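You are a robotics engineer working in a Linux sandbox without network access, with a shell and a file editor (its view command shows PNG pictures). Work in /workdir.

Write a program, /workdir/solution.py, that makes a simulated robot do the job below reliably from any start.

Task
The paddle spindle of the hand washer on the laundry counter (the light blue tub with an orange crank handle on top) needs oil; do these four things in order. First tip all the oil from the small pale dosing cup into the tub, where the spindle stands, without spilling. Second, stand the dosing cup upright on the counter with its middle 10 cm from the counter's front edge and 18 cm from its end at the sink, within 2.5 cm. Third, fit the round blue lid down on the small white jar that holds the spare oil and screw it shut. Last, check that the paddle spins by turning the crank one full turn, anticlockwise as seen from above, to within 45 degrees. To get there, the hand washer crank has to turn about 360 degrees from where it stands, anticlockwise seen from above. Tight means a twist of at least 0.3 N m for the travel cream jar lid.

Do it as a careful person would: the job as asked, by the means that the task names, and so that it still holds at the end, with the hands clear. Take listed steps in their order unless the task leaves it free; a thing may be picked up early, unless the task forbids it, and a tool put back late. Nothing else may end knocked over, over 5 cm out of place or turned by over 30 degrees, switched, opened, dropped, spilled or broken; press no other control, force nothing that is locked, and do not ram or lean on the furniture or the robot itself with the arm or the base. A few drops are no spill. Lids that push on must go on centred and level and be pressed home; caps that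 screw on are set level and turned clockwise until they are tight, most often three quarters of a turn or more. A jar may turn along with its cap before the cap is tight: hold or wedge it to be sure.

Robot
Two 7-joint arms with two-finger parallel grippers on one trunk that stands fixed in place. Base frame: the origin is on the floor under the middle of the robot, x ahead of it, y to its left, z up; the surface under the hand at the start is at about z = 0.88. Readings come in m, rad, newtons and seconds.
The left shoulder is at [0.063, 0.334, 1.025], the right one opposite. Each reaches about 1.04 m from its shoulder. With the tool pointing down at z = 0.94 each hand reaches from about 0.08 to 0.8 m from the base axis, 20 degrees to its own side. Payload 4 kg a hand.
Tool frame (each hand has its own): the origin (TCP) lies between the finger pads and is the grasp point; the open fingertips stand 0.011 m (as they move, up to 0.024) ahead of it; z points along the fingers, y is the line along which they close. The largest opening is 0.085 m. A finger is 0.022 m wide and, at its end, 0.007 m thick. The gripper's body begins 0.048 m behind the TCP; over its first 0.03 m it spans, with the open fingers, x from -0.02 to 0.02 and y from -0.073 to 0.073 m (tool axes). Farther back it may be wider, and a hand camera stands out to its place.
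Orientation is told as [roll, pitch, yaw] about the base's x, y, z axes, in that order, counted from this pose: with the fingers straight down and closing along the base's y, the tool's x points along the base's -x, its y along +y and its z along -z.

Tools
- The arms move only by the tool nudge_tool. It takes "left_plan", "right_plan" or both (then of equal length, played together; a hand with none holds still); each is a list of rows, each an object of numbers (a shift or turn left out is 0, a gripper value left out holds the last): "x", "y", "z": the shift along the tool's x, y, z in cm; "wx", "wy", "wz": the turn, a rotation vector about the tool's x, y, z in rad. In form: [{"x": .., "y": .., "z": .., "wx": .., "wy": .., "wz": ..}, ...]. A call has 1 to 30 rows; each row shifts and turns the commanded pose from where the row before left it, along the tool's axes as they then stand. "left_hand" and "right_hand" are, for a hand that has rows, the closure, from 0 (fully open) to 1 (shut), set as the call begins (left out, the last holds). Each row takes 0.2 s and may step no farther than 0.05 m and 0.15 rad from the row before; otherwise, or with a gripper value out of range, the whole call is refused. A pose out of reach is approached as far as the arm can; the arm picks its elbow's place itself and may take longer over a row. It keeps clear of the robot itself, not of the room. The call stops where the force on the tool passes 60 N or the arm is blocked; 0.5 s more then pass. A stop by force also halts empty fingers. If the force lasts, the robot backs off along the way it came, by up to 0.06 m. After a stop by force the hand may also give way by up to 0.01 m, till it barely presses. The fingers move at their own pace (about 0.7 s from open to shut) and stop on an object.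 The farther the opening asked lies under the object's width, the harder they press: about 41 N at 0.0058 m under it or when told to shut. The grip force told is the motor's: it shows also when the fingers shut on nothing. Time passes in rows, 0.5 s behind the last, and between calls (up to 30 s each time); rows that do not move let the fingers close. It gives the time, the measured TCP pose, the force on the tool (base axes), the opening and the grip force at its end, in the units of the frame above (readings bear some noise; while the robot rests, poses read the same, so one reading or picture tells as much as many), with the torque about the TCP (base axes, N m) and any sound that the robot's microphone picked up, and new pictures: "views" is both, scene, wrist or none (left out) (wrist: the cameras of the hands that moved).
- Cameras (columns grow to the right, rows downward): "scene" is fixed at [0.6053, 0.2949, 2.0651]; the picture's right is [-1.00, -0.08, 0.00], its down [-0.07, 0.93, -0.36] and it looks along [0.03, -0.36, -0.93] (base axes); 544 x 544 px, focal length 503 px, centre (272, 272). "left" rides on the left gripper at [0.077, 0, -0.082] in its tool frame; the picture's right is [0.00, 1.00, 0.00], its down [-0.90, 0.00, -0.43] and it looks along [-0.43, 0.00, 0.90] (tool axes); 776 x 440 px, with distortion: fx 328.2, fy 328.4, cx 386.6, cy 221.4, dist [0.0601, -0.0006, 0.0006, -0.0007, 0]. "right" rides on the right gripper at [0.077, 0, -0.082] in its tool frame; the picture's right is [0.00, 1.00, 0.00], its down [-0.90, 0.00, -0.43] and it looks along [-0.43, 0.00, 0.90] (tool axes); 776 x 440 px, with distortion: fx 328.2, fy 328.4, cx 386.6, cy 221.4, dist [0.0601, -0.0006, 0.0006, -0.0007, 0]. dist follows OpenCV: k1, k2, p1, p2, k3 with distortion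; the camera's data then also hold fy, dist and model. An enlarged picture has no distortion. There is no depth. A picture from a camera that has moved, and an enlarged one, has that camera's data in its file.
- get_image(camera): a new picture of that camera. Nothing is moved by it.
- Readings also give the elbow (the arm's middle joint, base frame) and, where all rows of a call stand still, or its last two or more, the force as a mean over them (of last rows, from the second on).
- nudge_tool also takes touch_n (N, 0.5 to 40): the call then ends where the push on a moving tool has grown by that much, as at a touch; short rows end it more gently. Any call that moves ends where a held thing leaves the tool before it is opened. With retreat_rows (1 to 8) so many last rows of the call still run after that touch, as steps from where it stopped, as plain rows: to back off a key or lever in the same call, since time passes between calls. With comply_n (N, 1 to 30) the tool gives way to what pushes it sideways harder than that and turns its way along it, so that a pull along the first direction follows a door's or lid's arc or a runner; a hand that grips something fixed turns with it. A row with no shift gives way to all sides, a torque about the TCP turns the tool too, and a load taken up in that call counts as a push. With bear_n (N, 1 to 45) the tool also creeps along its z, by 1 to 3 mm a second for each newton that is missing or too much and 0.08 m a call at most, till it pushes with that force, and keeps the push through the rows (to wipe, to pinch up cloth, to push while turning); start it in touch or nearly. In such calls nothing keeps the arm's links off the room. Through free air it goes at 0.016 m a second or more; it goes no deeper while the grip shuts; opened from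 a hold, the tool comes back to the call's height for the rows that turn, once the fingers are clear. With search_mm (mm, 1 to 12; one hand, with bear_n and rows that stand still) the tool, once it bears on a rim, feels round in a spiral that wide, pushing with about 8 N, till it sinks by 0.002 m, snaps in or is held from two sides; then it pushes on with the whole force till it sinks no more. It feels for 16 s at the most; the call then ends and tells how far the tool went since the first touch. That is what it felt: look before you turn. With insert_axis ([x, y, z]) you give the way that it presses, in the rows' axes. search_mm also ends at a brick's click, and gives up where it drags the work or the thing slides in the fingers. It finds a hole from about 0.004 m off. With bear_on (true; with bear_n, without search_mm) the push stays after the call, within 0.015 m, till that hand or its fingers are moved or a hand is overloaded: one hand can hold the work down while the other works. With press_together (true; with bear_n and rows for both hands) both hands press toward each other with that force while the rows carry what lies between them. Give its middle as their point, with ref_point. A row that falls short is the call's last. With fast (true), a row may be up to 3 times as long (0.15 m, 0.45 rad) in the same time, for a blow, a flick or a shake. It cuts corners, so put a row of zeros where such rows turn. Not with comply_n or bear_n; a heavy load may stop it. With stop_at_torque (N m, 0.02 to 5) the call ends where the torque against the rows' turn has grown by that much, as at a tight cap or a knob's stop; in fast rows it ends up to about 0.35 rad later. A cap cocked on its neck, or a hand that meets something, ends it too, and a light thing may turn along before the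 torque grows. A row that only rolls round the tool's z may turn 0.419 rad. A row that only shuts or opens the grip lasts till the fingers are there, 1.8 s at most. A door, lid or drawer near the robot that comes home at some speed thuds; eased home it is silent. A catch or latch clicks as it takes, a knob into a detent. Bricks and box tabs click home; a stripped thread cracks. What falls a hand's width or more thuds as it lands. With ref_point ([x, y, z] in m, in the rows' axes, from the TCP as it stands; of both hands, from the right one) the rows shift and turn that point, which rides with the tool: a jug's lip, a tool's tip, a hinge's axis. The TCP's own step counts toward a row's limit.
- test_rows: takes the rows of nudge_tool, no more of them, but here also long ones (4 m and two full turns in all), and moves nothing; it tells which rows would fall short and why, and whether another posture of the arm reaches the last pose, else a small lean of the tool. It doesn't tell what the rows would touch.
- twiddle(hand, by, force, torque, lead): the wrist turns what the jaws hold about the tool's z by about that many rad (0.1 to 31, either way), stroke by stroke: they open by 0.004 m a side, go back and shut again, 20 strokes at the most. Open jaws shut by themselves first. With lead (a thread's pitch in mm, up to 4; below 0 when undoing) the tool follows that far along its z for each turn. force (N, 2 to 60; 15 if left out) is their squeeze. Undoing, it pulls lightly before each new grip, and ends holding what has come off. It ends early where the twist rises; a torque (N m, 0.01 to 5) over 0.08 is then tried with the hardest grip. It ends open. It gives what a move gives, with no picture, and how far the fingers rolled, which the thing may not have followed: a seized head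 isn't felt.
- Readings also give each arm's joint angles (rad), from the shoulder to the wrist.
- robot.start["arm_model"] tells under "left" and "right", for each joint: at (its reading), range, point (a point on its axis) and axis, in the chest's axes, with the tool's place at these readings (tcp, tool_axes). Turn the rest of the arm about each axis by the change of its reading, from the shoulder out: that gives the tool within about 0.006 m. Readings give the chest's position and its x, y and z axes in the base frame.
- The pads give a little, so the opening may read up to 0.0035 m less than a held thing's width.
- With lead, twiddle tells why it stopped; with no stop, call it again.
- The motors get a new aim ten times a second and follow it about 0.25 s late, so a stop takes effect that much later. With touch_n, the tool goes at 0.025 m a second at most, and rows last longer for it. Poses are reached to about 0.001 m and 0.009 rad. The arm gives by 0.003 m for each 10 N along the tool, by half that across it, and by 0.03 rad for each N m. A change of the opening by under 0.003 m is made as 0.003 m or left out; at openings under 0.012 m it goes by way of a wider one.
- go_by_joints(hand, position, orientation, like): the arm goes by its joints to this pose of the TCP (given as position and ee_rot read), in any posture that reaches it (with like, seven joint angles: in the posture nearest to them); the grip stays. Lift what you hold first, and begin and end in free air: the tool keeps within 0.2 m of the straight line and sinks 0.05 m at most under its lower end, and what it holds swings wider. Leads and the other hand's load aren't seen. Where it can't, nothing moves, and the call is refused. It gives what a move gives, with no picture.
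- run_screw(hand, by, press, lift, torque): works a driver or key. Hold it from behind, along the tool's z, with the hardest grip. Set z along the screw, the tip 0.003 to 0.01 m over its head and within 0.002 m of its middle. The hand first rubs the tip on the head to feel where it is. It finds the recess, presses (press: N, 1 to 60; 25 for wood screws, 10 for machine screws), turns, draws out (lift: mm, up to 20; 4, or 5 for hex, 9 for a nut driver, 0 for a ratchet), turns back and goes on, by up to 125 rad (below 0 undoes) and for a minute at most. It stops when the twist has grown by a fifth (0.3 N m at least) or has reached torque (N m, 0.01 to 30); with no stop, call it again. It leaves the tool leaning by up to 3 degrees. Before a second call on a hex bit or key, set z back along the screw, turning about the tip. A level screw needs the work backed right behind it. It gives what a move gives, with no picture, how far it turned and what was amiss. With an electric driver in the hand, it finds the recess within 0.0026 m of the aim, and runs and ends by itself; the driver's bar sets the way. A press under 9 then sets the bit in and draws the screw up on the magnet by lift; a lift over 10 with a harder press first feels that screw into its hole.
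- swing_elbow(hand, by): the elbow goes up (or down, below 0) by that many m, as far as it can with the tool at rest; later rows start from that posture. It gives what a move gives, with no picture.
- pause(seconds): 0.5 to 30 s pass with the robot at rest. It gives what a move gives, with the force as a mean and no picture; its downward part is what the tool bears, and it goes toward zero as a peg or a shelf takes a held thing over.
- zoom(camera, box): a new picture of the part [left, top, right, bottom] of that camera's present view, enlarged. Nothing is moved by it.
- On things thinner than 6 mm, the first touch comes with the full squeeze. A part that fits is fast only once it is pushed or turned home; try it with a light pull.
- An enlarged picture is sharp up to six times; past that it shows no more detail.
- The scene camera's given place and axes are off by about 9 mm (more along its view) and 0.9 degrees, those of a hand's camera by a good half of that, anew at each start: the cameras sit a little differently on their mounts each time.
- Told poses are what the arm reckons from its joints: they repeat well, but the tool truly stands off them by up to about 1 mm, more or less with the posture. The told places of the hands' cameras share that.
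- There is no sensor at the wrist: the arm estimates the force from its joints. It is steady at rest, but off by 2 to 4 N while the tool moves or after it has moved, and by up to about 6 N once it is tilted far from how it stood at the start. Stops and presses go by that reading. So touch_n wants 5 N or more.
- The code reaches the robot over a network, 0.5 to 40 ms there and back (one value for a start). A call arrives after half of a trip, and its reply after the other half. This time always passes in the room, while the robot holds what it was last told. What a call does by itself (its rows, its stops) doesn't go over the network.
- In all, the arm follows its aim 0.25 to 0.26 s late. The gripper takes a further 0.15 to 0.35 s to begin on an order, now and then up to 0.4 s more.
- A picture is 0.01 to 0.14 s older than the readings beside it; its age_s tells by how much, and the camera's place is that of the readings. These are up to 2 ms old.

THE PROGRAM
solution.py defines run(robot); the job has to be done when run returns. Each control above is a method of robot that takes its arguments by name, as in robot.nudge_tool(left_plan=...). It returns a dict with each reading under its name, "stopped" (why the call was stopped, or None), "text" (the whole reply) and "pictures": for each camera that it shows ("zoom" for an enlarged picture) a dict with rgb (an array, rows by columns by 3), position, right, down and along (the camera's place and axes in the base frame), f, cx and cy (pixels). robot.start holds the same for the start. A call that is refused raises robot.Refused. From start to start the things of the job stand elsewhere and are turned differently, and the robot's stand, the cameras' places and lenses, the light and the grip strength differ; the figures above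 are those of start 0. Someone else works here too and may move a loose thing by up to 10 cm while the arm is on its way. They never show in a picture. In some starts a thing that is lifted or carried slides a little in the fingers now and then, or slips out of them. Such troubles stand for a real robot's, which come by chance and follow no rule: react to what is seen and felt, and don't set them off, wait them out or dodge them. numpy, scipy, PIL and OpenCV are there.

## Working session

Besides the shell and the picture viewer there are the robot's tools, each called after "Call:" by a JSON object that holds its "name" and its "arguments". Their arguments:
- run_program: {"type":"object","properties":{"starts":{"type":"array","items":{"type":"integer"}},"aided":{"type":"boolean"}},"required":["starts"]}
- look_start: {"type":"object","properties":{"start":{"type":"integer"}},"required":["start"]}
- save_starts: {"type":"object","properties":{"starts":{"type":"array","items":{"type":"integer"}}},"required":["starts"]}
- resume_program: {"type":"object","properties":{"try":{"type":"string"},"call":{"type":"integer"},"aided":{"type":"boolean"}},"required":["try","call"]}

Start 0 reads:
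time: 0.0
left_position: [0.3676, 0.0777, 1.2514]
left_ee_rot: [-0.003, 0.0, 0.002]
left_ft_force: [0.0, 0.0, 0.0]
left_moment: [0.0, 0.0, 0.0]
left_width: 0.0853
left_finger_force: 0.2
left_joint angles: [0.637, 0.271, -0.073, 0.873, 0.019, 1.997, 2.44]
left_elbow: [0.1529, 0.2681, 1.4301]
right_position: [0.3165, -0.2035, 1.2509]
right_ee_rot: [0.0, 0.0, 0.0]
right_ft_force: [0.0, 0.0, 0.0]
right_moment: [0.0, 0.0, 0.0]
right_width: 0.0853
right_finger_force: 0.1
right_joint angles: [0.712, -0.023, 0.25, 1.22, 0.007, 1.944, 2.681]
right_elbow: [0.0578, -0.3401, 1.4452]
chest position: [-0.0001, -0.0001, 1.0248]
chest axes: [[1.0, 0.0, 0.0], [0.0, 1.0, 0.0], [0.0, 0.0, 1.0]]
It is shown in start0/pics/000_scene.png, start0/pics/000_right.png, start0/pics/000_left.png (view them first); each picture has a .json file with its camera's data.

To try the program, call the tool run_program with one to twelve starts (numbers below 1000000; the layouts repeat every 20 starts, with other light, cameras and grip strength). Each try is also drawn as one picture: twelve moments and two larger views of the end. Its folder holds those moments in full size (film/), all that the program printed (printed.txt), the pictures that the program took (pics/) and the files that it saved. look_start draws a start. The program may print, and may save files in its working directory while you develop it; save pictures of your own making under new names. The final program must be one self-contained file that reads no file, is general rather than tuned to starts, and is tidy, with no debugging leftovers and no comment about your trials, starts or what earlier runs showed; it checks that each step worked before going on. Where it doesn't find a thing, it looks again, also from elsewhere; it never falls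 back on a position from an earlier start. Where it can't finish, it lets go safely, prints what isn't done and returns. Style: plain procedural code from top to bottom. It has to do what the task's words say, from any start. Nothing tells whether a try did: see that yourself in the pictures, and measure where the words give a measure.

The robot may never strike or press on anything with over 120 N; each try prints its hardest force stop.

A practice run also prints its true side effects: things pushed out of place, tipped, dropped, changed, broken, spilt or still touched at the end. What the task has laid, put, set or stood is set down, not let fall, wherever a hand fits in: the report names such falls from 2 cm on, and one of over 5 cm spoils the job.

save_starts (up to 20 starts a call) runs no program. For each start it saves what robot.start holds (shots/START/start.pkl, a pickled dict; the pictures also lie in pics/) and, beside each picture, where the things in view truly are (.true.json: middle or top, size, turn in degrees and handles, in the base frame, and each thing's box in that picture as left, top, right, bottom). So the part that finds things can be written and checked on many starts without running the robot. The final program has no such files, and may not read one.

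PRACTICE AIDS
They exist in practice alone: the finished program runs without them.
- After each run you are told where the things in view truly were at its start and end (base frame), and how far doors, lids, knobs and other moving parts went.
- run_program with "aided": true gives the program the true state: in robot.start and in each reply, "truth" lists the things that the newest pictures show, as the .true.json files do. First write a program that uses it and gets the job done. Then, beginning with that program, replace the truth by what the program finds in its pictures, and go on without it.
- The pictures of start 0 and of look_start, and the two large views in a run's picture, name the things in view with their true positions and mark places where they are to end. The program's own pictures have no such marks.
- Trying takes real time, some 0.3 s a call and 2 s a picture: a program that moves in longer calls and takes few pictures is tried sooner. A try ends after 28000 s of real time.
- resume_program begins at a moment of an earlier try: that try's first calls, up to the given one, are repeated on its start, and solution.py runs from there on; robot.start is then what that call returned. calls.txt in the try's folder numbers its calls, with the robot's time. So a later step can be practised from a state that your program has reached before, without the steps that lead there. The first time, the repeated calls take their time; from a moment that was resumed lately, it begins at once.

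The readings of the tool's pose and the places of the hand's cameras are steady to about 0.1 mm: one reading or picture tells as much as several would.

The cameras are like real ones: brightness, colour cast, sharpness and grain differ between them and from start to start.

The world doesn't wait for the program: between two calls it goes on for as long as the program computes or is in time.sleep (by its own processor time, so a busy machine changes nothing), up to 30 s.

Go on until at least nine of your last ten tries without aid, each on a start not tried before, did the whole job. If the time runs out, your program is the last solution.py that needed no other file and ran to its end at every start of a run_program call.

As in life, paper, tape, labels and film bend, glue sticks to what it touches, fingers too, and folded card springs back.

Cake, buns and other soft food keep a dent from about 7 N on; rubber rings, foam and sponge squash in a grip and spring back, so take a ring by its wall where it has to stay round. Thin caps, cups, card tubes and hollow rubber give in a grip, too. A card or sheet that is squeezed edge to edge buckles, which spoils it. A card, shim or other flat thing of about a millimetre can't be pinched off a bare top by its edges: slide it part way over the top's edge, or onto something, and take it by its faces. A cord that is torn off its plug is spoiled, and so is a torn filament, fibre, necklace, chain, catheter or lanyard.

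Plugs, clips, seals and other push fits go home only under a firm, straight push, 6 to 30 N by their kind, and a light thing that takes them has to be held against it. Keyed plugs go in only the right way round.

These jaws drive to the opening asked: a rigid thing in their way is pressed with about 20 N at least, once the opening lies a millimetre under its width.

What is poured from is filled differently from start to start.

```bash
cd /workdir; ls -laR . | head -50; cat start0/pics/*.json; nproc; free -g; python3 -c "import numpy, scipy, cv2, PIL, sys; print(sys.version, numpy.__version__, scipy.__version__, cv2.__version__, PIL.__version__)"
```

```text
.:
total 16
drwxr-xr-x  4 agent agent 4096 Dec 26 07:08 .
drwxr-xr-x 22 root  root  4096 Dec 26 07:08 ..
drwxr-xr-x  2 agent agent 4096 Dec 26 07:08 pics
drwxr-xr-x  3 agent agent 4096 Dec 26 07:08 start0

./pics:
total 8
drwxr-xr-x 2 agent agent 4096 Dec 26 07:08 .
drwxr-xr-x 4 agent agent 4096 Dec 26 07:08 ..

./start0:
total 12
drwxr-xr-x 3 agent agent 4096 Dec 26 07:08 .
drwxr-xr-x 4 agent agent 4096 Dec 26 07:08 ..
drwxr-xr-x 2 agent agent 4096 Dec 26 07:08 pics

./start0/pics:
total 1364
drwxr-xr-x 2 agent agent   4096 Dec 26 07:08 .
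drwxr-xr-x 3 agent agent   4096 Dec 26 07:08 ..
-rw-r--r-- 1 agent agent    275 Jan  1  1970 000_left.json
-rw-r--r-- 1 agent agent 465158 Jan  1  1970 000_left.png
-rw-r--r-- 1 agent agent    276 Jan  1  1970 000_right.json
-rw-r--r-- 1 agent agent 487293 Jan  1  1970 000_right.png
-rw-r--r-- 1 agent agent    198 Jan  1  1970 000_scene.json
-rw-r--r-- 1 agent agent 420839 Jan  1  1970 000_scene.png
{"position": [0.2902, 0.0793, 1.3328], "right": [-0.0024, 1.0, -0.003], "down": [0.9026, 0.0034, 0.4306], "along": [0.4306, -0.0017, -0.9026], "f": 328.2, "cx": 386.6, "cy": 221.4, "fy": 328.4, "dist": [0.0601, -0.0006, 0.0006, -0.0007, 0], "model": "radial", "age_s": 0.043}{"position": [0.2401, -0.2041, 1.3322], "right": [0.0002, 1.0, -0.0008], "down": [0.9027, 0.0002, 0.4303], "along": [0.4303, -0.0008, -0.9027], "f": 328.2, "cx": 386.6, "cy": 221.4, "fy": 328.4, "dist": [0.0601, -0.0006, 0.0006, -0.0007, 0], "model": "radial", "age_s": 0.028}{"position": [0.6053, 0.2949, 2.0651], "right": [-0.9968, -0.0805, 0.0], "down": [-0.075, 0.9285, -0.3636], "along": [0.0293, -0.3624, -0.9316], "f": 502.9, "cx": 272.0, "cy": 272.0, "age_s": 0.042}2
               total        used        free      shared  buff/cache   available
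Mem:               3           0           3           0           0           3
Swap:              0           0           0
3.13.15 (main, Aug  5 2026, 12:25:43) [GCC 15.3.0] 2.3.5 1.16.1 4.12.0 12.3.0
```

View /workdir/start0/pics/000_scene.png

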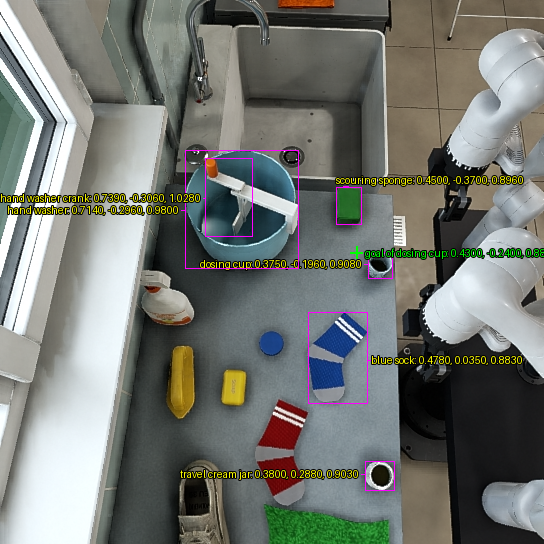

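View /workdir/start0/pics/000_right.png

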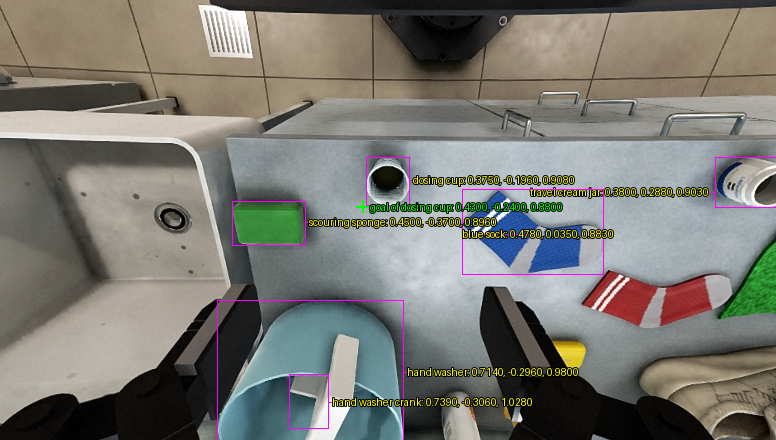

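View /workdir/start0/pics/000_left.png

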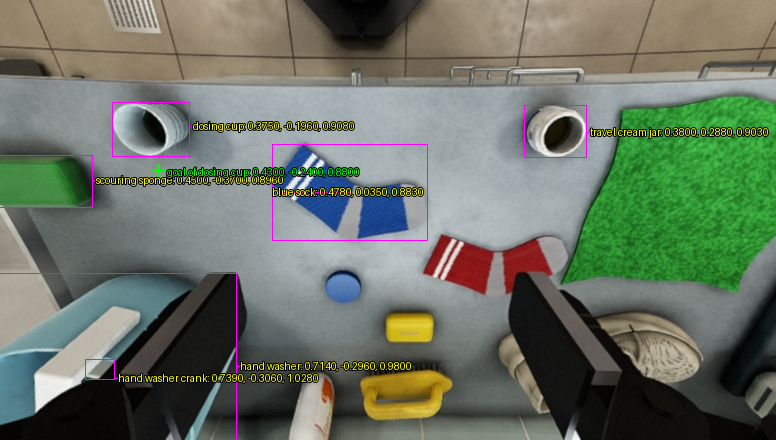

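Call:
{"name": "save_starts", "arguments": {"starts": [0,1,2,3,4,5,6,7,8,9,10,11,12,13,14,15,16,17,18,19]}}

```text
shots/0: start.pkl, pics/000_scene.true.json, pics/000_right.true.json, pics/000_left.true.json
shots/1: start.pkl, pics/000_scene.true.json, pics/000_right.true.json, pics/000_left.true.json
shots/2: start.pkl, pics/000_scene.true.json, pics/000_right.true.json, pics/000_left.true.json
shots/3: start.pkl, pics/000_scene.true.json, pics/000_right.true.json, pics/000_left.true.json
shots/4: start.pkl, pics/000_scene.true.json, pics/000_right.true.json, pics/000_left.true.json
shots/5: start.pkl, pics/000_scene.true.json, pics/000_right.true.json, pics/000_left.true.json
shots/6: start.pkl, pics/000_scene.true.json, pics/000_right.true.json, pics/000_left.true.json
shots/7: start.pkl, pics/000_scene.true.json, pics/000_right.true.json, pics/000_left.true.json
shots/8: start.pkl, pics/000_scene.true.json, pics/000_right.true.json, pics/000_left.true.json
shots/9: start.pkl, pics/000_scene.true.json, pics/000_right.true.json, pics/000_left.true.json
shots/10: start.pkl, pics/000_scene.true.json, pics/000_right.true.json, pics/000_left.true.json
shots/11: start.pkl, pics/000_scene.true.json, pics/000_right.true.json, pics/000_left.true.json
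shots/12: start.pkl, pics/000_scene.true.json, pics/000_right.true.json, pics/000_left.true.json
shots/13: start.pkl, pics/000_scene.true.json, pics/000_right.true.json, pics/000_left.true.json
shots/14: start.pkl, pics/000_scene.true.json, pics/000_right.true.json, pics/000_left.true.json
shots/15: start.pkl, pics/000_scene.true.json, pics/000_right.true.json, pics/000_left.true.json
shots/16: start.pkl, pics/000_scene.true.json, pics/000_right.true.json, pics/000_left.true.json
shots/17: start.pkl, pics/000_scene.true.json, pics/000_right.true.json, pics/000_left.true.json
shots/18: start.pkl, pics/000_scene.true.json, pics/000_right.true.json, pics/000_left.true.json
shots/19: start.pkl, pics/000_scene.true.json, pics/000_right.true.json, pics/000_left.true.json
```

```bash
cd /workdir; ls -R shots/0; cat shots/0/pics/000_scene.true.json; echo; python3 -c "
import pickle
d=pickle.load(open('shots/0/start.pkl','rb'))
for k,v in d.items():
    if k=='pictures':
        for c,p in v.items():
            print(c,{kk:(vv if kk!='rgb' else vv.shape) for kk,vv in p.items()})
    else: print(k,repr(v))
"
```

```text
shots/0:
pics
start.pkl

shots/0/pics:
000_left.json
000_left.png
000_left.true.json
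000_right.json
000_right.png
000_right.true.json
000_scene.json
000_scene.png
000_scene.true.json
{"time_s": 0.0, "things": [{"name": "dosing cup", "centre": [0.375, -0.196, 0.908], "size": [0.056, 0.056, 0.055], "yaw": -148.0, "tilt": 0, "foot_top_z": [0.88, 0.935], "box": [368, 252, 392, 278]}, {"name": "hand washer", "centre": [0.714, -0.296, 0.98], "size": [0.26, 0.269, 0.2], "yaw": 69.0, "tilt": 0, "foot_top_z": [0.88, 1.08], "box": [185, 150, 298, 268]}, {"name": "laundry counter", "top": [0.478, 0.33, 0.88], "size": [1.4, 0.24], "yaw": -90.0}, {"name": "travel cream jar", "centre": [0.38, 0.288, 0.903], "size": [0.056, 0.056, 0.047], "yaw": 10.0, "tilt": 0, "foot_top_z": [0.88, 0.927], "box": [365, 461, 394, 490]}, {"name": "hand washer crank", "centre": [0.739, -0.306, 1.028], "handles": [[0.78, -0.321, 1.123]], "moves": "turns", "axis": [0.0, 0.0, 1.0], "pivot": [0.721, -0.299, 1.08], "now": -0.0, "shut_open": [0.0, 360.0], "box": [205, 158, 252, 236]}, {"name": "blue sock", "centre": [0.478, 0.035, 0.883], "corners": [[0.4, -0.032, 0.883], [0.456, -0.079, 0.883], [0.525, 0.119, 0.883], [0.469, 0.134, 0.883]], "top_z": 0.884, "own_corners": [[0.528, 0.111, 0.883], [0.469, 0.134, 0.883], [0.4, -0.032, 0.883], [0.456, -0.079, 0.883]], "lies_open": 1.0, "box": [308, 312, 367, 403]}, {"name": "scouring sponge", "centre": [0.45, -0.37, 0.896], "corners": [[0.421, -0.326, 0.896], [0.421, -0.414, 0.896], [0.479, -0.414, 0.896], [0.478, -0.325, 0.896]], "top_z": 0.912, "box": [336, 187, 361, 224]}]}
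stopped None
text 'time: 0.0\nleft_position: [0.3676, 0.0777, 1.2514]\nleft_ee_rot: [-0.003, 0.0, 0.002]\nleft_ft_force: [0.0, 0.0, 0.0]\nleft_moment: [0.0, 0.0, 0.0]\nleft_width: 0.0853\nleft_finger_force: 0.2\nleft_joint angles: [0.637, 0.271, -0.073, 0.873, 0.019, 1.997, 2.44]\nleft_elbow: [0.1529, 0.2681, 1.4301]\nright_position: [0.3165, -0.2035, 1.2509]\nright_ee_rot: [0.0, 0.0, 0.0]\nright_ft_force: [0.0, 0.0, 0.0]\nright_moment: [0.0, 0.0, 0.0]\nright_width: 0.0853\nright_finger_force: 0.1\nright_joint angles: [0.712, -0.023, 0.25, 1.22, 0.007, 1.944, 2.681]\nright_elbow: [0.0578, -0.3401, 1.4452]\nchest position: [-0.0001, -0.0001, 1.0248]\nchest axes: [[1.0, 0.0, 0.0], [0.0, 1.0, 0.0], [0.0, 0.0, 1.0]]'
time 0.0
left_position [0.3676, 0.0777, 1.2514]
left_ee_rot [-0.003, 0.0, 0.002]
left_ft_force [0.0, 0.0, 0.0]
left_moment [0.0, 0.0, 0.0]
left_width 0.0853
left_finger_force 0.2
left_joint angles [0.637, 0.271, -0.073, 0.873, 0.019, 1.997, 2.44]
left_elbow [0.1529, 0.2681, 1.4301]
right_position [0.3165, -0.2035, 1.2509]
right_ee_rot [0.0, 0.0, 0.0]
right_ft_force [0.0, 0.0, 0.0]
right_moment [0.0, 0.0, 0.0]
right_width 0.0853
right_finger_force 0.1
right_joint angles [0.712, -0.023, 0.25, 1.22, 0.007, 1.944, 2.681]
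right_elbow [0.0578, -0.3401, 1.4452]
chest position [-0.0001, -0.0001, 1.0248]
chest axes [[1.0, 0.0, 0.0], [0.0, 1.0, 0.0], [0.0, 0.0, 1.0]]
scene {'position': array([0.6053, 0.2949, 2.0651]), 'right': array([-0.9968, -0.0805,  0.    ]), 'down': array([-0.075 ,  0.9285, -0.3636]), 'along': array([ 0.0293, -0.3624, -0.9316]), 'f': 502.9, 'cx': 272.0, 'cy': 272.0, 'age_s': 0.042, 'rgb': (544, 544, 3)}
right {'position': array([ 0.2401, -0.2041,  1.3322]), 'right': array([ 2.e-04,  1.e+00, -8.e-04]), 'down': array([9.027e-01, 2.000e-04, 4.303e-01]), 'along': array([ 4.303e-01, -8.000e-04, -9.027e-01]), 'f': 328.2, 'cx': 386.6, 'cy': 221.4, 'fy': 328.4, 'dist': array([ 0.0601, -0.0006,  0.0006, -0.0007,  0.    ]), 'model': 'radial', 'age_s': 0.028, 'rgb': (440, 776, 3)}
left {'position': array([0.2902, 0.0793, 1.3328]), 'right': array([-0.0024,  1.    , -0.003 ]), 'down': array([0.9026, 0.0034, 0.4306]), 'along': array([ 0.4306, -0.0017, -0.9026]), 'f': 328.2, 'cx': 386.6, 'cy': 221.4, 'fy': 328.4, 'dist': array([ 0.0601, -0.0006,  0.0006, -0.0007,  0.    ]), 'model': 'radial', 'age_s': 0.043, 'rgb': (440, 776, 3)}
arm_model {'left': {'at': [0.63774, 0.27053, -0.07295, 0.87284, 0.01902, 1.99701, 2.43927], 'range': [[-3.05433, 3.05433], [-2.19911, 2.19911], [-3.05433, 3.05433], [0.03491, 2.53073], [-3.05433, 3.05433], [-2.04204, 2.04204], [-3.05433, 3.05433]], 'point': [[0.06, 0.33, -0.1284], [0.0632, 0.3343, 0.0], [0.1122, 0.306, 0.2027], [0.1532, 0.2677, 0.4056], [0.2942, 0.1408, 0.4922], [0.3678, 0.0786, 0.5362], [0.3677, 0.078, 0.3688]], 'axis': [[0.0, 0.0, -1.0], [0.5954, 0.8035, 0.0], [0.2147, -0.1591, 0.9636], [0.6502, 0.7595, -0.0195], [0.6964, -0.5855, 0.4151], [0.6443, 0.7648, -0.0022], [0.0001, -0.0029, -1.0]], 'slides': [False, False, False, False, False, False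, False], 'tcp': [0.3677, 0.0776, 0.2267], 'tool_axes': [[-1.0, -0.0023, -0.0001], [-0.0023, 1.0, -0.0029], [0.0001, -0.0029, -1.0]]}, 'right': {'at': [0.71227, -0.02304, 0.24906, 1.21946, 0.00628, 1.94517, 2.6803], 'range': [[-3.05433, 3.05433], [-2.19911, 2.19911], [-3.05433, 3.05433], [0.03491, 2.53073], [-3.05433, 3.05433], [-2.04204, 2.04204], [-3.05433, 3.05433]], 'point': [[0.06, -0.33, -0.1284], [0.0635, -0.3341, 0.0], [0.064, -0.3421, 0.2103], [0.0575, -0.3395, 0.4207], [0.2285, -0.2475, 0.4968], [0.3167, -0.2034, 0.5355], [0.3165, -0.2033, 0.368]], 'axis': [[0.0, 0.0, 1.0], [-0.6536, 0.7569, 0.0], [0.0174, 0.015, -0.9997], [-0.4469, 0.8946, 0.0057], [-0.8338, -0.4143, -0.365], [-0.4449, 0.8956, -0.0002], [0.0005, 0.0005, 1.0]], 'slides': [False, False, False, False, False, False, False], 'tcp': [0.3165, -0.2034, 0.226], 'tool_axes': [[-1.0, 0.0002, 0.0005], [0.0002, 1.0, -0.0005], [-0.0005, -0.0005, -1.0]]}}
```

```bash
cd /workdir; python3 -c "
import json,pickle
import numpy as np
for s in range(20):
    d=pickle.load(open(f'shots/{s}/start.pkl','rb'))
    print('---',s,'L',d['left_position'],d['left_ee_rot'],'R',d['right_position'],d['right_ee_rot'],'chest',d['chest position'], 'cam',d['pictures']['scene']['position'],d['pictures']['scene']['along'])
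    seen={}
    for c in ['scene','left','right']:
        for t in json.load(open(f'shots/{s}/pics/000_{c}.true.json'))['things']:
            seen.setdefault(t['name'],t)
    for n,t in seen.items():
        print('   ',n,{k:v for k,v in t.items() if k in('centre','top','size','yaw','handles','pivot','foot_top_z')})
"
python3 -c "
from PIL import Image
for k in range(0,20,4):
    im=Image.new('RGB',(1088,1088))
    for i in range(4):
        im.paste(Image.open(f'/workdir/shots/{k+i}/pics/000_scene.png'),(544*(i%2),544*(i//2)))
    im.save(f'/workdir/pics/m{k}.png')
"
```

```text
--- 0 L [0.3676, 0.0777, 1.2514] [-0.003, 0.0, 0.002] R [0.3165, -0.2035, 1.2509] [0.0, 0.0, 0.0] chest [-0.0001, -0.0001, 1.0248] cam [0.6053 0.2949 2.0651] [ 0.0293 -0.3624 -0.9316]
    dosing cup {'centre': [0.375, -0.196, 0.908], 'size': [0.056, 0.056, 0.055], 'yaw': -148.0, 'foot_top_z': [0.88, 0.935]}
    hand washer {'centre': [0.714, -0.296, 0.98], 'size': [0.26, 0.269, 0.2], 'yaw': 69.0, 'foot_top_z': [0.88, 1.08]}
    laundry counter {'top': [0.478, 0.33, 0.88], 'size': [1.4, 0.24], 'yaw': -90.0}
    travel cream jar {'centre': [0.38, 0.288, 0.903], 'size': [0.056, 0.056, 0.047], 'yaw': 10.0, 'foot_top_z': [0.88, 0.927]}
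    hand washer crank {'centre': [0.739, -0.306, 1.028], 'handles': [[0.78, -0.321, 1.123]], 'pivot': [0.721, -0.299, 1.08]}
    blue sock {'centre': [0.478, 0.035, 0.883]}
    scouring sponge {'centre': [0.45, -0.37, 0.896]}
--- 1 L [0.3565, 0.1192, 1.25] [0.0, 0.0, 0.0] R [0.3291, -0.1824, 1.2501] [0.002, -0.002, 0.002] chest [-0.0, -0.0002, 1.0249] cam [0.3822 0.2572 2.0684] [ 0.0548 -0.2175 -0.9745]
    dosing cup {'centre': [0.399, -0.189, 0.908], 'size': [0.056, 0.056, 0.055], 'yaw': -79.0, 'foot_top_z': [0.88, 0.935]}
    hand washer {'centre': [0.618, -0.17, 0.98], 'size': [0.26, 0.269, 0.2], 'yaw': -90.0, 'foot_top_z': [0.88, 1.08]}
    laundry counter {'top': [0.378, 0.38, 0.88], 'size': [1.4, 0.24], 'yaw': -90.0}
    travel cream jar {'centre': [0.269, 0.353, 0.903], 'size': [0.056, 0.056, 0.047], 'yaw': 125.0, 'foot_top_z': [0.88, 0.927]}
    hand washer crank {'centre': [0.591, -0.17, 1.028], 'handles': [[0.547, -0.17, 1.123]], 'pivot': [0.61, -0.17, 1.08]}
    blue sock {'centre': [0.378, 0.085, 0.883]}
    scouring sponge {'centre': [0.35, -0.32, 0.896]}
    travel cream jar lid {'centre': [0.53, 0.06, 0.886], 'size': [0.058, 0.057, 0.012], 'yaw': 90.0, 'foot_top_z': [0.88, 0.892]}
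    red sock {'centre': [0.486, 0.304, 0.883]}
    laundry soap bar {'centre': [0.61, 0.17, 0.893], 'size': [0.08, 0.052, 0.026], 'yaw': 90.0, 'foot_top_z': [0.88, 0.906]}
--- 2 L [0.3478, 0.1438, 1.2509] [0.0, 0.0, 0.002] R [0.3405, -0.1587, 1.2506] [-0.002, 0.001, 0.002] chest [-0.0, 0.0, 1.0247] cam [0.3398 0.2927 2.0298] [-0.0015 -0.3444 -0.9388]
    dosing cup {'centre': [0.27, 0.146, 0.908], 'size': [0.056, 0.056, 0.055], 'yaw': -26.0, 'foot_top_z': [0.88, 0.935]}
    hand washer {'centre': [0.609, -0.236, 0.98], 'size': [0.26, 0.269, 0.2], 'yaw': -80.0, 'foot_top_z': [0.88, 1.08]}
    laundry counter {'top': [0.378, 0.38, 0.88], 'size': [1.4, 0.24], 'yaw': -90.0}
    travel cream jar {'centre': [0.286, 0.26, 0.903], 'size': [0.056, 0.056, 0.047], 'yaw': -67.0, 'foot_top_z': [0.88, 0.927]}
    hand washer crank {'centre': [0.583, -0.241, 1.028], 'handles': [[0.539, -0.248, 1.123]], 'pivot': [0.601, -0.238, 1.08]}
    blue sock {'centre': [0.378, 0.085, 0.883]}
    scouring sponge {'centre': [0.35, -0.32, 0.896]}
    travel cream jar lid {'centre': [0.53, 0.06, 0.886], 'size': [0.058, 0.057, 0.012], 'yaw': 90.0, 'foot_top_z': [0.88, 0.892]}
    red sock {'centre': [0.486, 0.304, 0.883]}
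    laundry soap bar {'centre': [0.61, 0.17, 0.893], 'size': [0.08, 0.052, 0.026], 'yaw': 90.0, 'foot_top_z': [0.88, 0.906]}
--- 3 L [0.3548, 0.1253, 1.2509] [0.0, 0.0, 0.0] R [0.3454, -0.1488, 1.2516] [0.002, -0.002, 0.0] chest [0.0, 0.0, 1.0248] cam [0.7395 0.1584 2.0079] [-0.2996 -0.2679 -0.9157]
    dosing cup {'centre': [0.309, -0.059, 0.908], 'size': [0.056, 0.056, 0.055], 'yaw': 78.0, 'foot_top_z': [0.88, 0.935]}
    hand washer {'centre': [0.635, -0.228, 0.98], 'size': [0.26, 0.269, 0.2], 'yaw': 83.0, 'foot_top_z': [0.88, 1.08]}
    laundry counter {'top': [0.428, 0.38, 0.88], 'size': [1.4, 0.24], 'yaw': -90.0}
    travel cream jar {'centre': [0.352, 0.262, 0.903], 'size': [0.056, 0.056, 0.047], 'yaw': -123.0, 'foot_top_z': [0.88, 0.927]}
    hand washer crank {'centre': [0.662, -0.231, 1.028], 'handles': [[0.705, -0.237, 1.123]], 'pivot': [0.643, -0.229, 1.08]}
    blue sock {'centre': [0.428, 0.085, 0.883]}
    scouring sponge {'centre': [0.4, -0.32, 0.896]}
    travel cream jar lid {'centre': [0.58, 0.06, 0.886], 'size': [0.058, 0.057, 0.012], 'yaw': 90.0, 'foot_top_z': [0.88, 0.892]}
    red sock {'centre': [0.536, 0.304, 0.883]}
--- 4 L [0.3281, 0.1837, 1.2508] [0.0, 0.0, 0.0] R [0.3462, -0.148, 1.2508] [0.0, 0.0, 0.0] chest [0.0001, -0.0002, 1.025] cam [ 0.4184 -0.2586  2.0582] [ 0.0895  0.2724 -0.958 ]
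    dosing cup {'centre': [0.42, 0.136, 0.908], 'size': [0.056, 0.056, 0.055], 'yaw': -113.0, 'foot_top_z': [0.88, 0.935]}
    hand washer {'centre': [0.683, -0.243, 0.98], 'size': [0.26, 0.269, 0.2], 'yaw': -180.0, 'foot_top_z': [0.88, 1.08]}
    laundry counter {'top': [0.478, 0.38, 0.88], 'size': [1.4, 0.24], 'yaw': -90.0}
    travel cream jar {'centre': [0.39, 0.346, 0.903], 'size': [0.056, 0.056, 0.047], 'yaw': 146.0, 'foot_top_z': [0.88, 0.927]}
    hand washer crank {'centre': [0.683, -0.216, 1.028], 'handles': [[0.683, -0.172, 1.123]], 'pivot': [0.683, -0.235, 1.08]}
    scouring sponge {'centre': [0.45, -0.32, 0.896]}
    blue sock {'centre': [0.478, 0.085, 0.883]}
--- 5 L [0.3627, 0.1001, 1.2509] [0.0, 0.0, 0.0] R [0.3124, -0.2098, 1.2509] [0.0, 0.0, 0.0] chest [0.0, -0.0002, 1.0248] cam [ 0.3675 -0.396   2.015 ] [ 0.0929  0.3209 -0.9426]
    dosing cup {'centre': [0.446, -0.186, 0.908], 'size': [0.056, 0.056, 0.055], 'yaw': 148.0, 'foot_top_z': [0.88, 0.935]}
    hand washer {'centre': [0.681, -0.194, 0.98], 'size': [0.26, 0.269, 0.2], 'yaw': -7.0, 'foot_top_z': [0.88, 1.08]}
    laundry counter {'top': [0.428, 0.38, 0.88], 'size': [1.4, 0.24], 'yaw': -90.0}
    travel cream jar {'centre': [0.329, 0.25, 0.903], 'size': [0.056, 0.056, 0.047], 'yaw': 108.0, 'foot_top_z': [0.88, 0.927]}
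    hand washer crank {'centre': [0.678, -0.221, 1.028], 'handles': [[0.673, -0.265, 1.123]], 'pivot': [0.68, -0.202, 1.08]}
    blue sock {'centre': [0.428, 0.085, 0.883]}
    scouring sponge {'centre': [0.4, -0.32, 0.896]}
    travel cream jar lid {'centre': [0.58, 0.06, 0.886], 'size': [0.058, 0.057, 0.012], 'yaw': 90.0, 'foot_top_z': [0.88, 0.892]}
--- 6 L [0.3627, 0.1002, 1.2515] [0.0, -0.002, 0.0] R [0.3317, -0.1777, 1.2509] [0.0, 0.0, 0.0] chest [-0.0001, -0.0001, 1.025] cam [0.5366 0.145  1.9961] [-0.0582 -0.2792 -0.9585]
    dosing cup {'centre': [0.368, -0.151, 0.908], 'size': [0.056, 0.056, 0.055], 'yaw': -80.0, 'foot_top_z': [0.88, 0.935]}
    hand washer {'centre': [0.705, -0.256, 0.98], 'size': [0.26, 0.269, 0.2], 'yaw': -180.0, 'foot_top_z': [0.88, 1.08]}
    laundry counter {'top': [0.478, 0.38, 0.88], 'size': [1.4, 0.24], 'yaw': -90.0}
    travel cream jar {'centre': [0.353, 0.098, 0.903], 'size': [0.056, 0.056, 0.047], 'yaw': 85.0, 'foot_top_z': [0.88, 0.927]}
    hand washer crank {'centre': [0.705, -0.23, 1.028], 'handles': [[0.705, -0.186, 1.123]], 'pivot': [0.705, -0.249, 1.08]}
    blue sock {'centre': [0.478, 0.085, 0.883]}
    scouring sponge {'centre': [0.45, -0.32, 0.896]}
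--- 7 L [0.3661, 0.0874, 1.2509] [0.0, 0.0, 0.0] R [0.3283, -0.1846, 1.251] [-0.005, -0.004, 0.004] chest [-0.0002, 0.0002, 1.0248] cam [ 0.5258 -0.1262  2.1361] [ 0.033  -0.012  -0.9994]
    dosing cup {'centre': [0.491, -0.119, 0.908], 'size': [0.056, 0.056, 0.055], 'yaw': 177.0, 'foot_top_z': [0.88, 0.935]}
    hand washer {'centre': [0.72, -0.252, 0.98], 'size': [0.26, 0.269, 0.2], 'yaw': -14.0, 'foot_top_z': [0.88, 1.08]}
    laundry counter {'top': [0.428, 0.38, 0.88], 'size': [1.4, 0.24], 'yaw': -90.0}
    travel cream jar {'centre': [0.378, 0.352, 0.903], 'size': [0.056, 0.056, 0.047], 'yaw': -77.0, 'foot_top_z': [0.88, 0.927]}
    hand washer crank {'centre': [0.713, -0.278, 1.028], 'handles': [[0.702, -0.321, 1.123]], 'pivot': [0.718, -0.26, 1.08]}
    blue sock {'centre': [0.428, 0.085, 0.883]}
    scouring sponge {'centre': [0.4, -0.32, 0.896]}
    travel cream jar lid {'centre': [0.58, 0.06, 0.886], 'size': [0.058, 0.057, 0.012], 'yaw': 90.0, 'foot_top_z': [0.88, 0.892]}
--- 8 L [0.3354, 0.1703, 1.2509] [0.0, 0.0, 0.0] R [0.3592, -0.1122, 1.2505] [0.0, 0.002, -0.002] chest [0.0001, -0.0, 1.0249] cam [0.4347 0.0163 2.0922] [-0.0414 -0.085  -0.9955]
    dosing cup {'centre': [0.498, 0.119, 0.911], 'size': [0.056, 0.056, 0.055], 'yaw': 109.0, 'foot_top_z': [0.878, 0.944]}
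    hand washer {'centre': [0.655, -0.18, 0.98], 'size': [0.26, 0.269, 0.2], 'yaw': -29.0, 'foot_top_z': [0.88, 1.08]}
    laundry counter {'top': [0.428, 0.43, 0.88], 'size': [1.4, 0.24], 'yaw': -90.0}
    travel cream jar {'centre': [0.423, 0.375, 0.903], 'size': [0.056, 0.056, 0.047], 'yaw': -86.0, 'foot_top_z': [0.88, 0.927]}
    hand washer crank {'centre': [0.642, -0.203, 1.028], 'handles': [[0.62, -0.242, 1.123]], 'pivot': [0.651, -0.187, 1.08]}
    blue sock {'centre': [0.429, 0.136, 0.883]}
    scouring sponge {'centre': [0.4, -0.27, 0.896]}
    travel cream jar lid {'centre': [0.58, 0.11, 0.886], 'size': [0.058, 0.057, 0.012], 'yaw': 90.0, 'foot_top_z': [0.88, 0.892]}
--- 9 L [0.3539, 0.1291, 1.2515] [0.0, -0.002, 0.0] R [0.3162, -0.2044, 1.2513] [0.0, 0.0, 0.0] chest [0.0001, -0.0001, 1.0247] cam [0.5656 0.02   2.0437] [-0.0064 -0.0831 -0.9965]
    dosing cup {'centre': [0.502, 0.068, 0.911], 'size': [0.056, 0.056, 0.055], 'yaw': -159.0, 'foot_top_z': [0.878, 0.943]}
    hand washer {'centre': [0.636, -0.259, 0.98], 'size': [0.26, 0.269, 0.2], 'yaw': 92.0, 'foot_top_z': [0.88, 1.08]}
    laundry counter {'top': [0.428, 0.38, 0.88], 'size': [1.4, 0.24], 'yaw': -90.0}
    travel cream jar {'centre': [0.392, 0.233, 0.903], 'size': [0.056, 0.056, 0.047], 'yaw': 114.0, 'foot_top_z': [0.88, 0.927]}
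    hand washer crank {'centre': [0.663, -0.258, 1.028], 'handles': [[0.707, -0.256, 1.123]], 'pivot': [0.644, -0.259, 1.08]}
    blue sock {'centre': [0.429, 0.084, 0.883]}
    scouring sponge {'centre': [0.4, -0.32, 0.896]}
    travel cream jar lid {'centre': [0.58, 0.06, 0.886], 'size': [0.058, 0.057, 0.012], 'yaw': 90.0, 'foot_top_z': [0.88, 0.892]}
    red sock {'centre': [0.536, 0.304, 0.883]}
--- 10 L [0.3615, 0.1046, 1.2511] [0.0, 0.0, 0.0] R [0.3199, -0.1976, 1.2508] [0.0, 0.0, 0.0] chest [-0.0, 0.0001, 1.0248] cam [0.6765 0.3218 2.0488] [-0.0923 -0.3515 -0.9316]
    dosing cup {'centre': [0.307, -0.211, 0.908], 'size': [0.056, 0.056, 0.055], 'yaw': -138.0, 'foot_top_z': [0.88, 0.935]}
    hand washer {'centre': [0.677, -0.219, 0.98], 'size': [0.26, 0.269, 0.2], 'yaw': 71.0, 'foot_top_z': [0.88, 1.08]}
    laundry counter {'top': [0.428, 0.38, 0.88], 'size': [1.4, 0.24], 'yaw': -90.0}
    travel cream jar {'centre': [0.344, 0.339, 0.903], 'size': [0.056, 0.056, 0.047], 'yaw': 165.0, 'foot_top_z': [0.88, 0.927]}
    hand washer crank {'centre': [0.702, -0.227, 1.028], 'handles': [[0.744, -0.241, 1.123]], 'pivot': [0.684, -0.221, 1.08]}
    blue sock {'centre': [0.428, 0.085, 0.883]}
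    scouring sponge {'centre': [0.4, -0.32, 0.896]}
    travel cream jar lid {'centre': [0.58, 0.06, 0.886], 'size': [0.058, 0.057, 0.012], 'yaw': 90.0, 'foot_top_z': [0.88, 0.892]}
--- 11 L [0.3348, 0.1719, 1.251] [0.0, 0.0, 0.0] R [0.3536, -0.1294, 1.2511] [-0.002, 0.002, -0.009] chest [0.0001, -0.0, 1.0247] cam [0.5063 0.1455 2.0711] [-0.0602 -0.19   -0.9799]
    dosing cup {'centre': [0.354, 0.142, 0.908], 'size': [0.056, 0.056, 0.055], 'yaw': 63.0, 'foot_top_z': [0.88, 0.935]}
    hand washer {'centre': [0.666, -0.234, 0.98], 'size': [0.26, 0.269, 0.2], 'yaw': -178.0, 'foot_top_z': [0.88, 1.08]}
    laundry counter {'top': [0.428, 0.38, 0.88], 'size': [1.4, 0.24], 'yaw': -90.0}
    travel cream jar {'centre': [0.328, 0.29, 0.903], 'size': [0.056, 0.056, 0.047], 'yaw': 89.0, 'foot_top_z': [0.88, 0.927]}
    hand washer crank {'centre': [0.665, -0.207, 1.028], 'handles': [[0.663, -0.163, 1.123]], 'pivot': [0.666, -0.226, 1.08]}
    blue sock {'centre': [0.428, 0.085, 0.883]}
    scouring sponge {'centre': [0.4, -0.32, 0.896]}
    red sock {'centre': [0.536, 0.304, 0.883]}
--- 12 L [0.338, 0.1652, 1.2509] [0.0, 0.0, 0.002] R [0.3659, -0.0871, 1.2508] [0.0, 0.0, 0.002] chest [-0.0001, -0.0, 1.0248] cam [ 0.6281 -0.2948  2.0789] [-0.0191  0.2786 -0.9602]
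    dosing cup {'centre': [0.461, 0.0, 0.908], 'size': [0.056, 0.056, 0.055], 'yaw': -19.0, 'foot_top_z': [0.88, 0.935]}
    hand washer {'centre': [0.736, -0.179, 0.98], 'size': [0.26, 0.269, 0.2], 'yaw': -150.0, 'foot_top_z': [0.88, 1.08]}
    laundry counter {'top': [0.478, 0.43, 0.88], 'size': [1.4, 0.24], 'yaw': -90.0}
    travel cream jar {'centre': [0.386, 0.382, 0.903], 'size': [0.056, 0.056, 0.047], 'yaw': 107.0, 'foot_top_z': [0.88, 0.927]}
    hand washer crank {'centre': [0.723, -0.156, 1.028], 'handles': [[0.701, -0.118, 1.123]], 'pivot': [0.732, -0.173, 1.08]}
    blue sock {'centre': [0.478, 0.135, 0.883]}
    scouring sponge {'centre': [0.45, -0.27, 0.896]}
--- 13 L [0.3499, 0.1381, 1.2511] [-0.004, 0.006, 0.002] R [0.344, -0.1533, 1.251] [0.0, 0.0, -0.002] chest [-0.0001, -0.0001, 1.0247] cam [ 0.1585 -0.1162  2.0551] [ 0.3135  0.0627 -0.9475]
    dosing cup {'centre': [0.399, -0.04, 0.908], 'size': [0.056, 0.056, 0.055], 'yaw': -20.0, 'foot_top_z': [0.88, 0.935]}
    hand washer {'centre': [0.682, -0.169, 0.98], 'size': [0.26, 0.269, 0.2], 'yaw': -7.0, 'foot_top_z': [0.88, 1.08]}
    laundry counter {'top': [0.378, 0.43, 0.88], 'size': [1.4, 0.24], 'yaw': -90.0}
    travel cream jar {'centre': [0.304, 0.367, 0.903], 'size': [0.056, 0.056, 0.047], 'yaw': 26.0, 'foot_top_z': [0.88, 0.927]}
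    hand washer crank {'centre': [0.679, -0.195, 1.028], 'handles': [[0.673, -0.239, 1.123]], 'pivot': [0.681, -0.177, 1.08]}
    blue sock {'centre': [0.378, 0.135, 0.883]}
    scouring sponge {'centre': [0.35, -0.27, 0.896]}
    travel cream jar lid {'centre': [0.53, 0.11, 0.886], 'size': [0.058, 0.057, 0.012], 'yaw': 90.0, 'foot_top_z': [0.88, 0.892]}
    red sock {'centre': [0.486, 0.354, 0.883]}
--- 14 L [0.3716, 0.0596, 1.2509] [0.0, 0.0, 0.0] R [0.322, -0.1941, 1.2514] [0.0, -0.002, 0.002] chest [0.0, 0.0, 1.0248] cam [ 0.5658 -0.0532  2.0442] [-0.1274 -0.0759 -0.9889]
    dosing cup {'centre': [0.336, 0.062, 0.908], 'size': [0.056, 0.056, 0.055], 'yaw': 25.0, 'foot_top_z': [0.88, 0.935]}
    hand washer {'centre': [0.621, -0.263, 0.98], 'size': [0.26, 0.269, 0.2], 'yaw': -86.0, 'foot_top_z': [0.88, 1.08]}
    laundry counter {'top': [0.428, 0.33, 0.88], 'size': [1.4, 0.24], 'yaw': -90.0}
    travel cream jar {'centre': [0.318, 0.185, 0.903], 'size': [0.056, 0.056, 0.047], 'yaw': -114.0, 'foot_top_z': [0.88, 0.927]}
    hand washer crank {'centre': [0.594, -0.265, 1.028], 'handles': [[0.55, -0.268, 1.123]], 'pivot': [0.613, -0.264, 1.08]}
    blue sock {'centre': [0.428, 0.035, 0.883]}
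    scouring sponge {'centre': [0.4, -0.37, 0.896]}
    travel cream jar lid {'centre': [0.58, 0.01, 0.886], 'size': [0.058, 0.057, 0.012], 'yaw': 90.0, 'foot_top_z': [0.88, 0.892]}
    red sock {'centre': [0.536, 0.254, 0.883]}
--- 15 L [0.2998, 0.2261, 1.2508] [-0.002, 0.0, 0.0] R [0.354, -0.127, 1.2509] [0.0, 0.0, 0.0] chest [-0.0001, -0.0001, 1.0248] cam [0.4998 0.3194 2.0647] [ 0.0344 -0.2699 -0.9623]
    dosing cup {'centre': [0.499, 0.162, 0.909], 'size': [0.056, 0.056, 0.055], 'yaw': -49.0, 'foot_top_z': [0.879, 0.939]}
    hand washer {'centre': [0.665, -0.163, 0.98], 'size': [0.26, 0.269, 0.2], 'yaw': 166.0, 'foot_top_z': [0.88, 1.08]}
    laundry counter {'top': [0.428, 0.43, 0.88], 'size': [1.4, 0.24], 'yaw': -90.0}
    travel cream jar {'centre': [0.304, 0.348, 0.903], 'size': [0.056, 0.056, 0.047], 'yaw': -17.0, 'foot_top_z': [0.88, 0.927]}
    hand washer crank {'centre': [0.672, -0.137, 1.028], 'handles': [[0.683, -0.095, 1.123]], 'pivot': [0.667, -0.156, 1.08]}
    scouring sponge {'centre': [0.4, -0.27, 0.896]}
    blue sock {'centre': [0.428, 0.135, 0.883]}
--- 16 L [0.3725, 0.0513, 1.2511] [0.0, 0.0, 0.0] R [0.3173, -0.2027, 1.251] [0.0, 0.0, -0.002] chest [-0.0002, 0.0001, 1.0249] cam [ 0.6333 -0.0089  2.1009] [-0.2606 -0.1661 -0.9511]
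    dosing cup {'centre': [0.261, -0.15, 0.908], 'size': [0.056, 0.056, 0.055], 'yaw': -37.0, 'foot_top_z': [0.88, 0.935]}
    hand washer {'centre': [0.577, -0.287, 0.98], 'size': [0.26, 0.269, 0.2], 'yaw': 71.0, 'foot_top_z': [0.88, 1.08]}
    laundry counter {'top': [0.378, 0.33, 0.88], 'size': [1.4, 0.24], 'yaw': -90.0}
    travel cream jar {'centre': [0.346, 0.315, 0.903], 'size': [0.056, 0.056, 0.047], 'yaw': 21.0, 'foot_top_z': [0.88, 0.927]}
    hand washer crank {'centre': [0.602, -0.295, 1.028], 'handles': [[0.644, -0.309, 1.123]], 'pivot': [0.584, -0.289, 1.08]}
    blue sock {'centre': [0.378, 0.035, 0.883]}
    scouring sponge {'centre': [0.35, -0.37, 0.896]}
    travel cream jar lid {'centre': [0.53, 0.01, 0.886], 'size': [0.058, 0.057, 0.012], 'yaw': 90.0, 'foot_top_z': [0.88, 0.892]}
    laundry soap bar {'centre': [0.61, 0.12, 0.893], 'size': [0.08, 0.052, 0.026], 'yaw': 90.0, 'foot_top_z': [0.88, 0.906]}
    red sock {'centre': [0.486, 0.254, 0.883]}
--- 17 L [0.3549, 0.1263, 1.251] [0.002, 0.0, 0.002] R [0.3467, -0.1468, 1.2767] [0.0, -0.002, 0.0] chest [0.0001, -0.0, 1.0249] cam [0.4605 0.2126 2.0625] [ 0.0361 -0.2226 -0.9742]
    dosing cup {'centre': [0.469, -0.09, 0.908], 'size': [0.056, 0.056, 0.055], 'yaw': -83.0, 'foot_top_z': [0.88, 0.935]}
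    hand washer {'centre': [0.686, -0.176, 0.98], 'size': [0.26, 0.269, 0.2], 'yaw': -89.0, 'foot_top_z': [0.88, 1.08]}
    laundry counter {'top': [0.378, 0.38, 0.88], 'size': [1.4, 0.24], 'yaw': -90.0}
    travel cream jar {'centre': [0.293, 0.273, 0.903], 'size': [0.056, 0.056, 0.047], 'yaw': 122.0, 'foot_top_z': [0.88, 0.927]}
    hand washer crank {'centre': [0.659, -0.176, 1.028], 'handles': [[0.615, -0.177, 1.123]], 'pivot': [0.678, -0.176, 1.08]}
    blue sock {'centre': [0.378, 0.085, 0.883]}
    travel cream jar lid {'centre': [0.53, 0.06, 0.886], 'size': [0.058, 0.057, 0.012], 'yaw': 90.0, 'foot_top_z': [0.88, 0.892]}
    scouring sponge {'centre': [0.35, -0.32, 0.896]}
    red sock {'centre': [0.486, 0.304, 0.883]}
    laundry soap bar {'centre': [0.61, 0.17, 0.893], 'size': [0.08, 0.052, 0.026], 'yaw': 90.0, 'foot_top_z': [0.88, 0.906]}
--- 18 L [0.3444, 0.1508, 1.2513] [0.0, 0.0, 0.0] R [0.3472, -0.143, 1.2516] [0.002, 0.0, 0.0] chest [-0.0, -0.0, 1.0248] cam [0.7214 0.1344 2.045 ] [-0.3263 -0.2145 -0.9206]
    dosing cup {'centre': [0.254, 0.143, 0.908], 'size': [0.056, 0.056, 0.055], 'yaw': 167.0, 'foot_top_z': [0.88, 0.935]}
    hand washer {'centre': [0.62, -0.261, 0.98], 'size': [0.26, 0.269, 0.2], 'yaw': -96.0, 'foot_top_z': [0.88, 1.08]}
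    laundry counter {'top': [0.378, 0.38, 0.88], 'size': [1.4, 0.24], 'yaw': -90.0}
    travel cream jar {'centre': [0.363, 0.299, 0.903], 'size': [0.056, 0.056, 0.047], 'yaw': 40.0, 'foot_top_z': [0.88, 0.927]}
    hand washer crank {'centre': [0.593, -0.258, 1.028], 'handles': [[0.549, -0.254, 1.123]], 'pivot': [0.612, -0.26, 1.08]}
    blue sock {'centre': [0.378, 0.085, 0.883]}
    scouring sponge {'centre': [0.35, -0.32, 0.896]}
    travel cream jar lid {'centre': [0.53, 0.06, 0.886], 'size': [0.058, 0.057, 0.012], 'yaw': 90.0, 'foot_top_z': [0.88, 0.892]}
    red sock {'centre': [0.486, 0.304, 0.883]}
    laundry soap bar {'centre': [0.61, 0.17, 0.893], 'size': [0.08, 0.052, 0.026], 'yaw': 90.0, 'foot_top_z': [0.88, 0.906]}
--- 19 L [0.3376, 0.166, 1.2504] [0.0, 0.0, 0.0] R [0.3587, -0.1146, 1.2518] [0.002, -0.002, -0.002] chest [0.0, -0.0002, 1.0248] cam [0.6396 0.1689 1.995 ] [-0.2247 -0.1965 -0.9544]
    dosing cup {'centre': [0.455, 0.09, 0.908], 'size': [0.056, 0.056, 0.055], 'yaw': 13.0, 'foot_top_z': [0.88, 0.935]}
    hand washer {'centre': [0.546, -0.204, 0.98], 'size': [0.26, 0.269, 0.2], 'yaw': 92.0, 'foot_top_z': [0.88, 1.08]}
    laundry counter {'top': [0.378, 0.43, 0.88], 'size': [1.4, 0.24], 'yaw': -90.0}
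    travel cream jar {'centre': [0.266, 0.291, 0.903], 'size': [0.056, 0.056, 0.047], 'yaw': 135.0, 'foot_top_z': [0.88, 0.927]}
    hand washer crank {'centre': [0.573, -0.203, 1.028], 'handles': [[0.617, -0.201, 1.123]], 'pivot': [0.554, -0.204, 1.08]}
    blue sock {'centre': [0.378, 0.135, 0.883]}
    scouring sponge {'centre': [0.35, -0.27, 0.896]}
    travel cream jar lid {'centre': [0.53, 0.11, 0.886], 'size': [0.058, 0.057, 0.012], 'yaw': 90.0, 'foot_top_z': [0.88, 0.892]}
    red sock {'centre': [0.486, 0.354, 0.883]}
```

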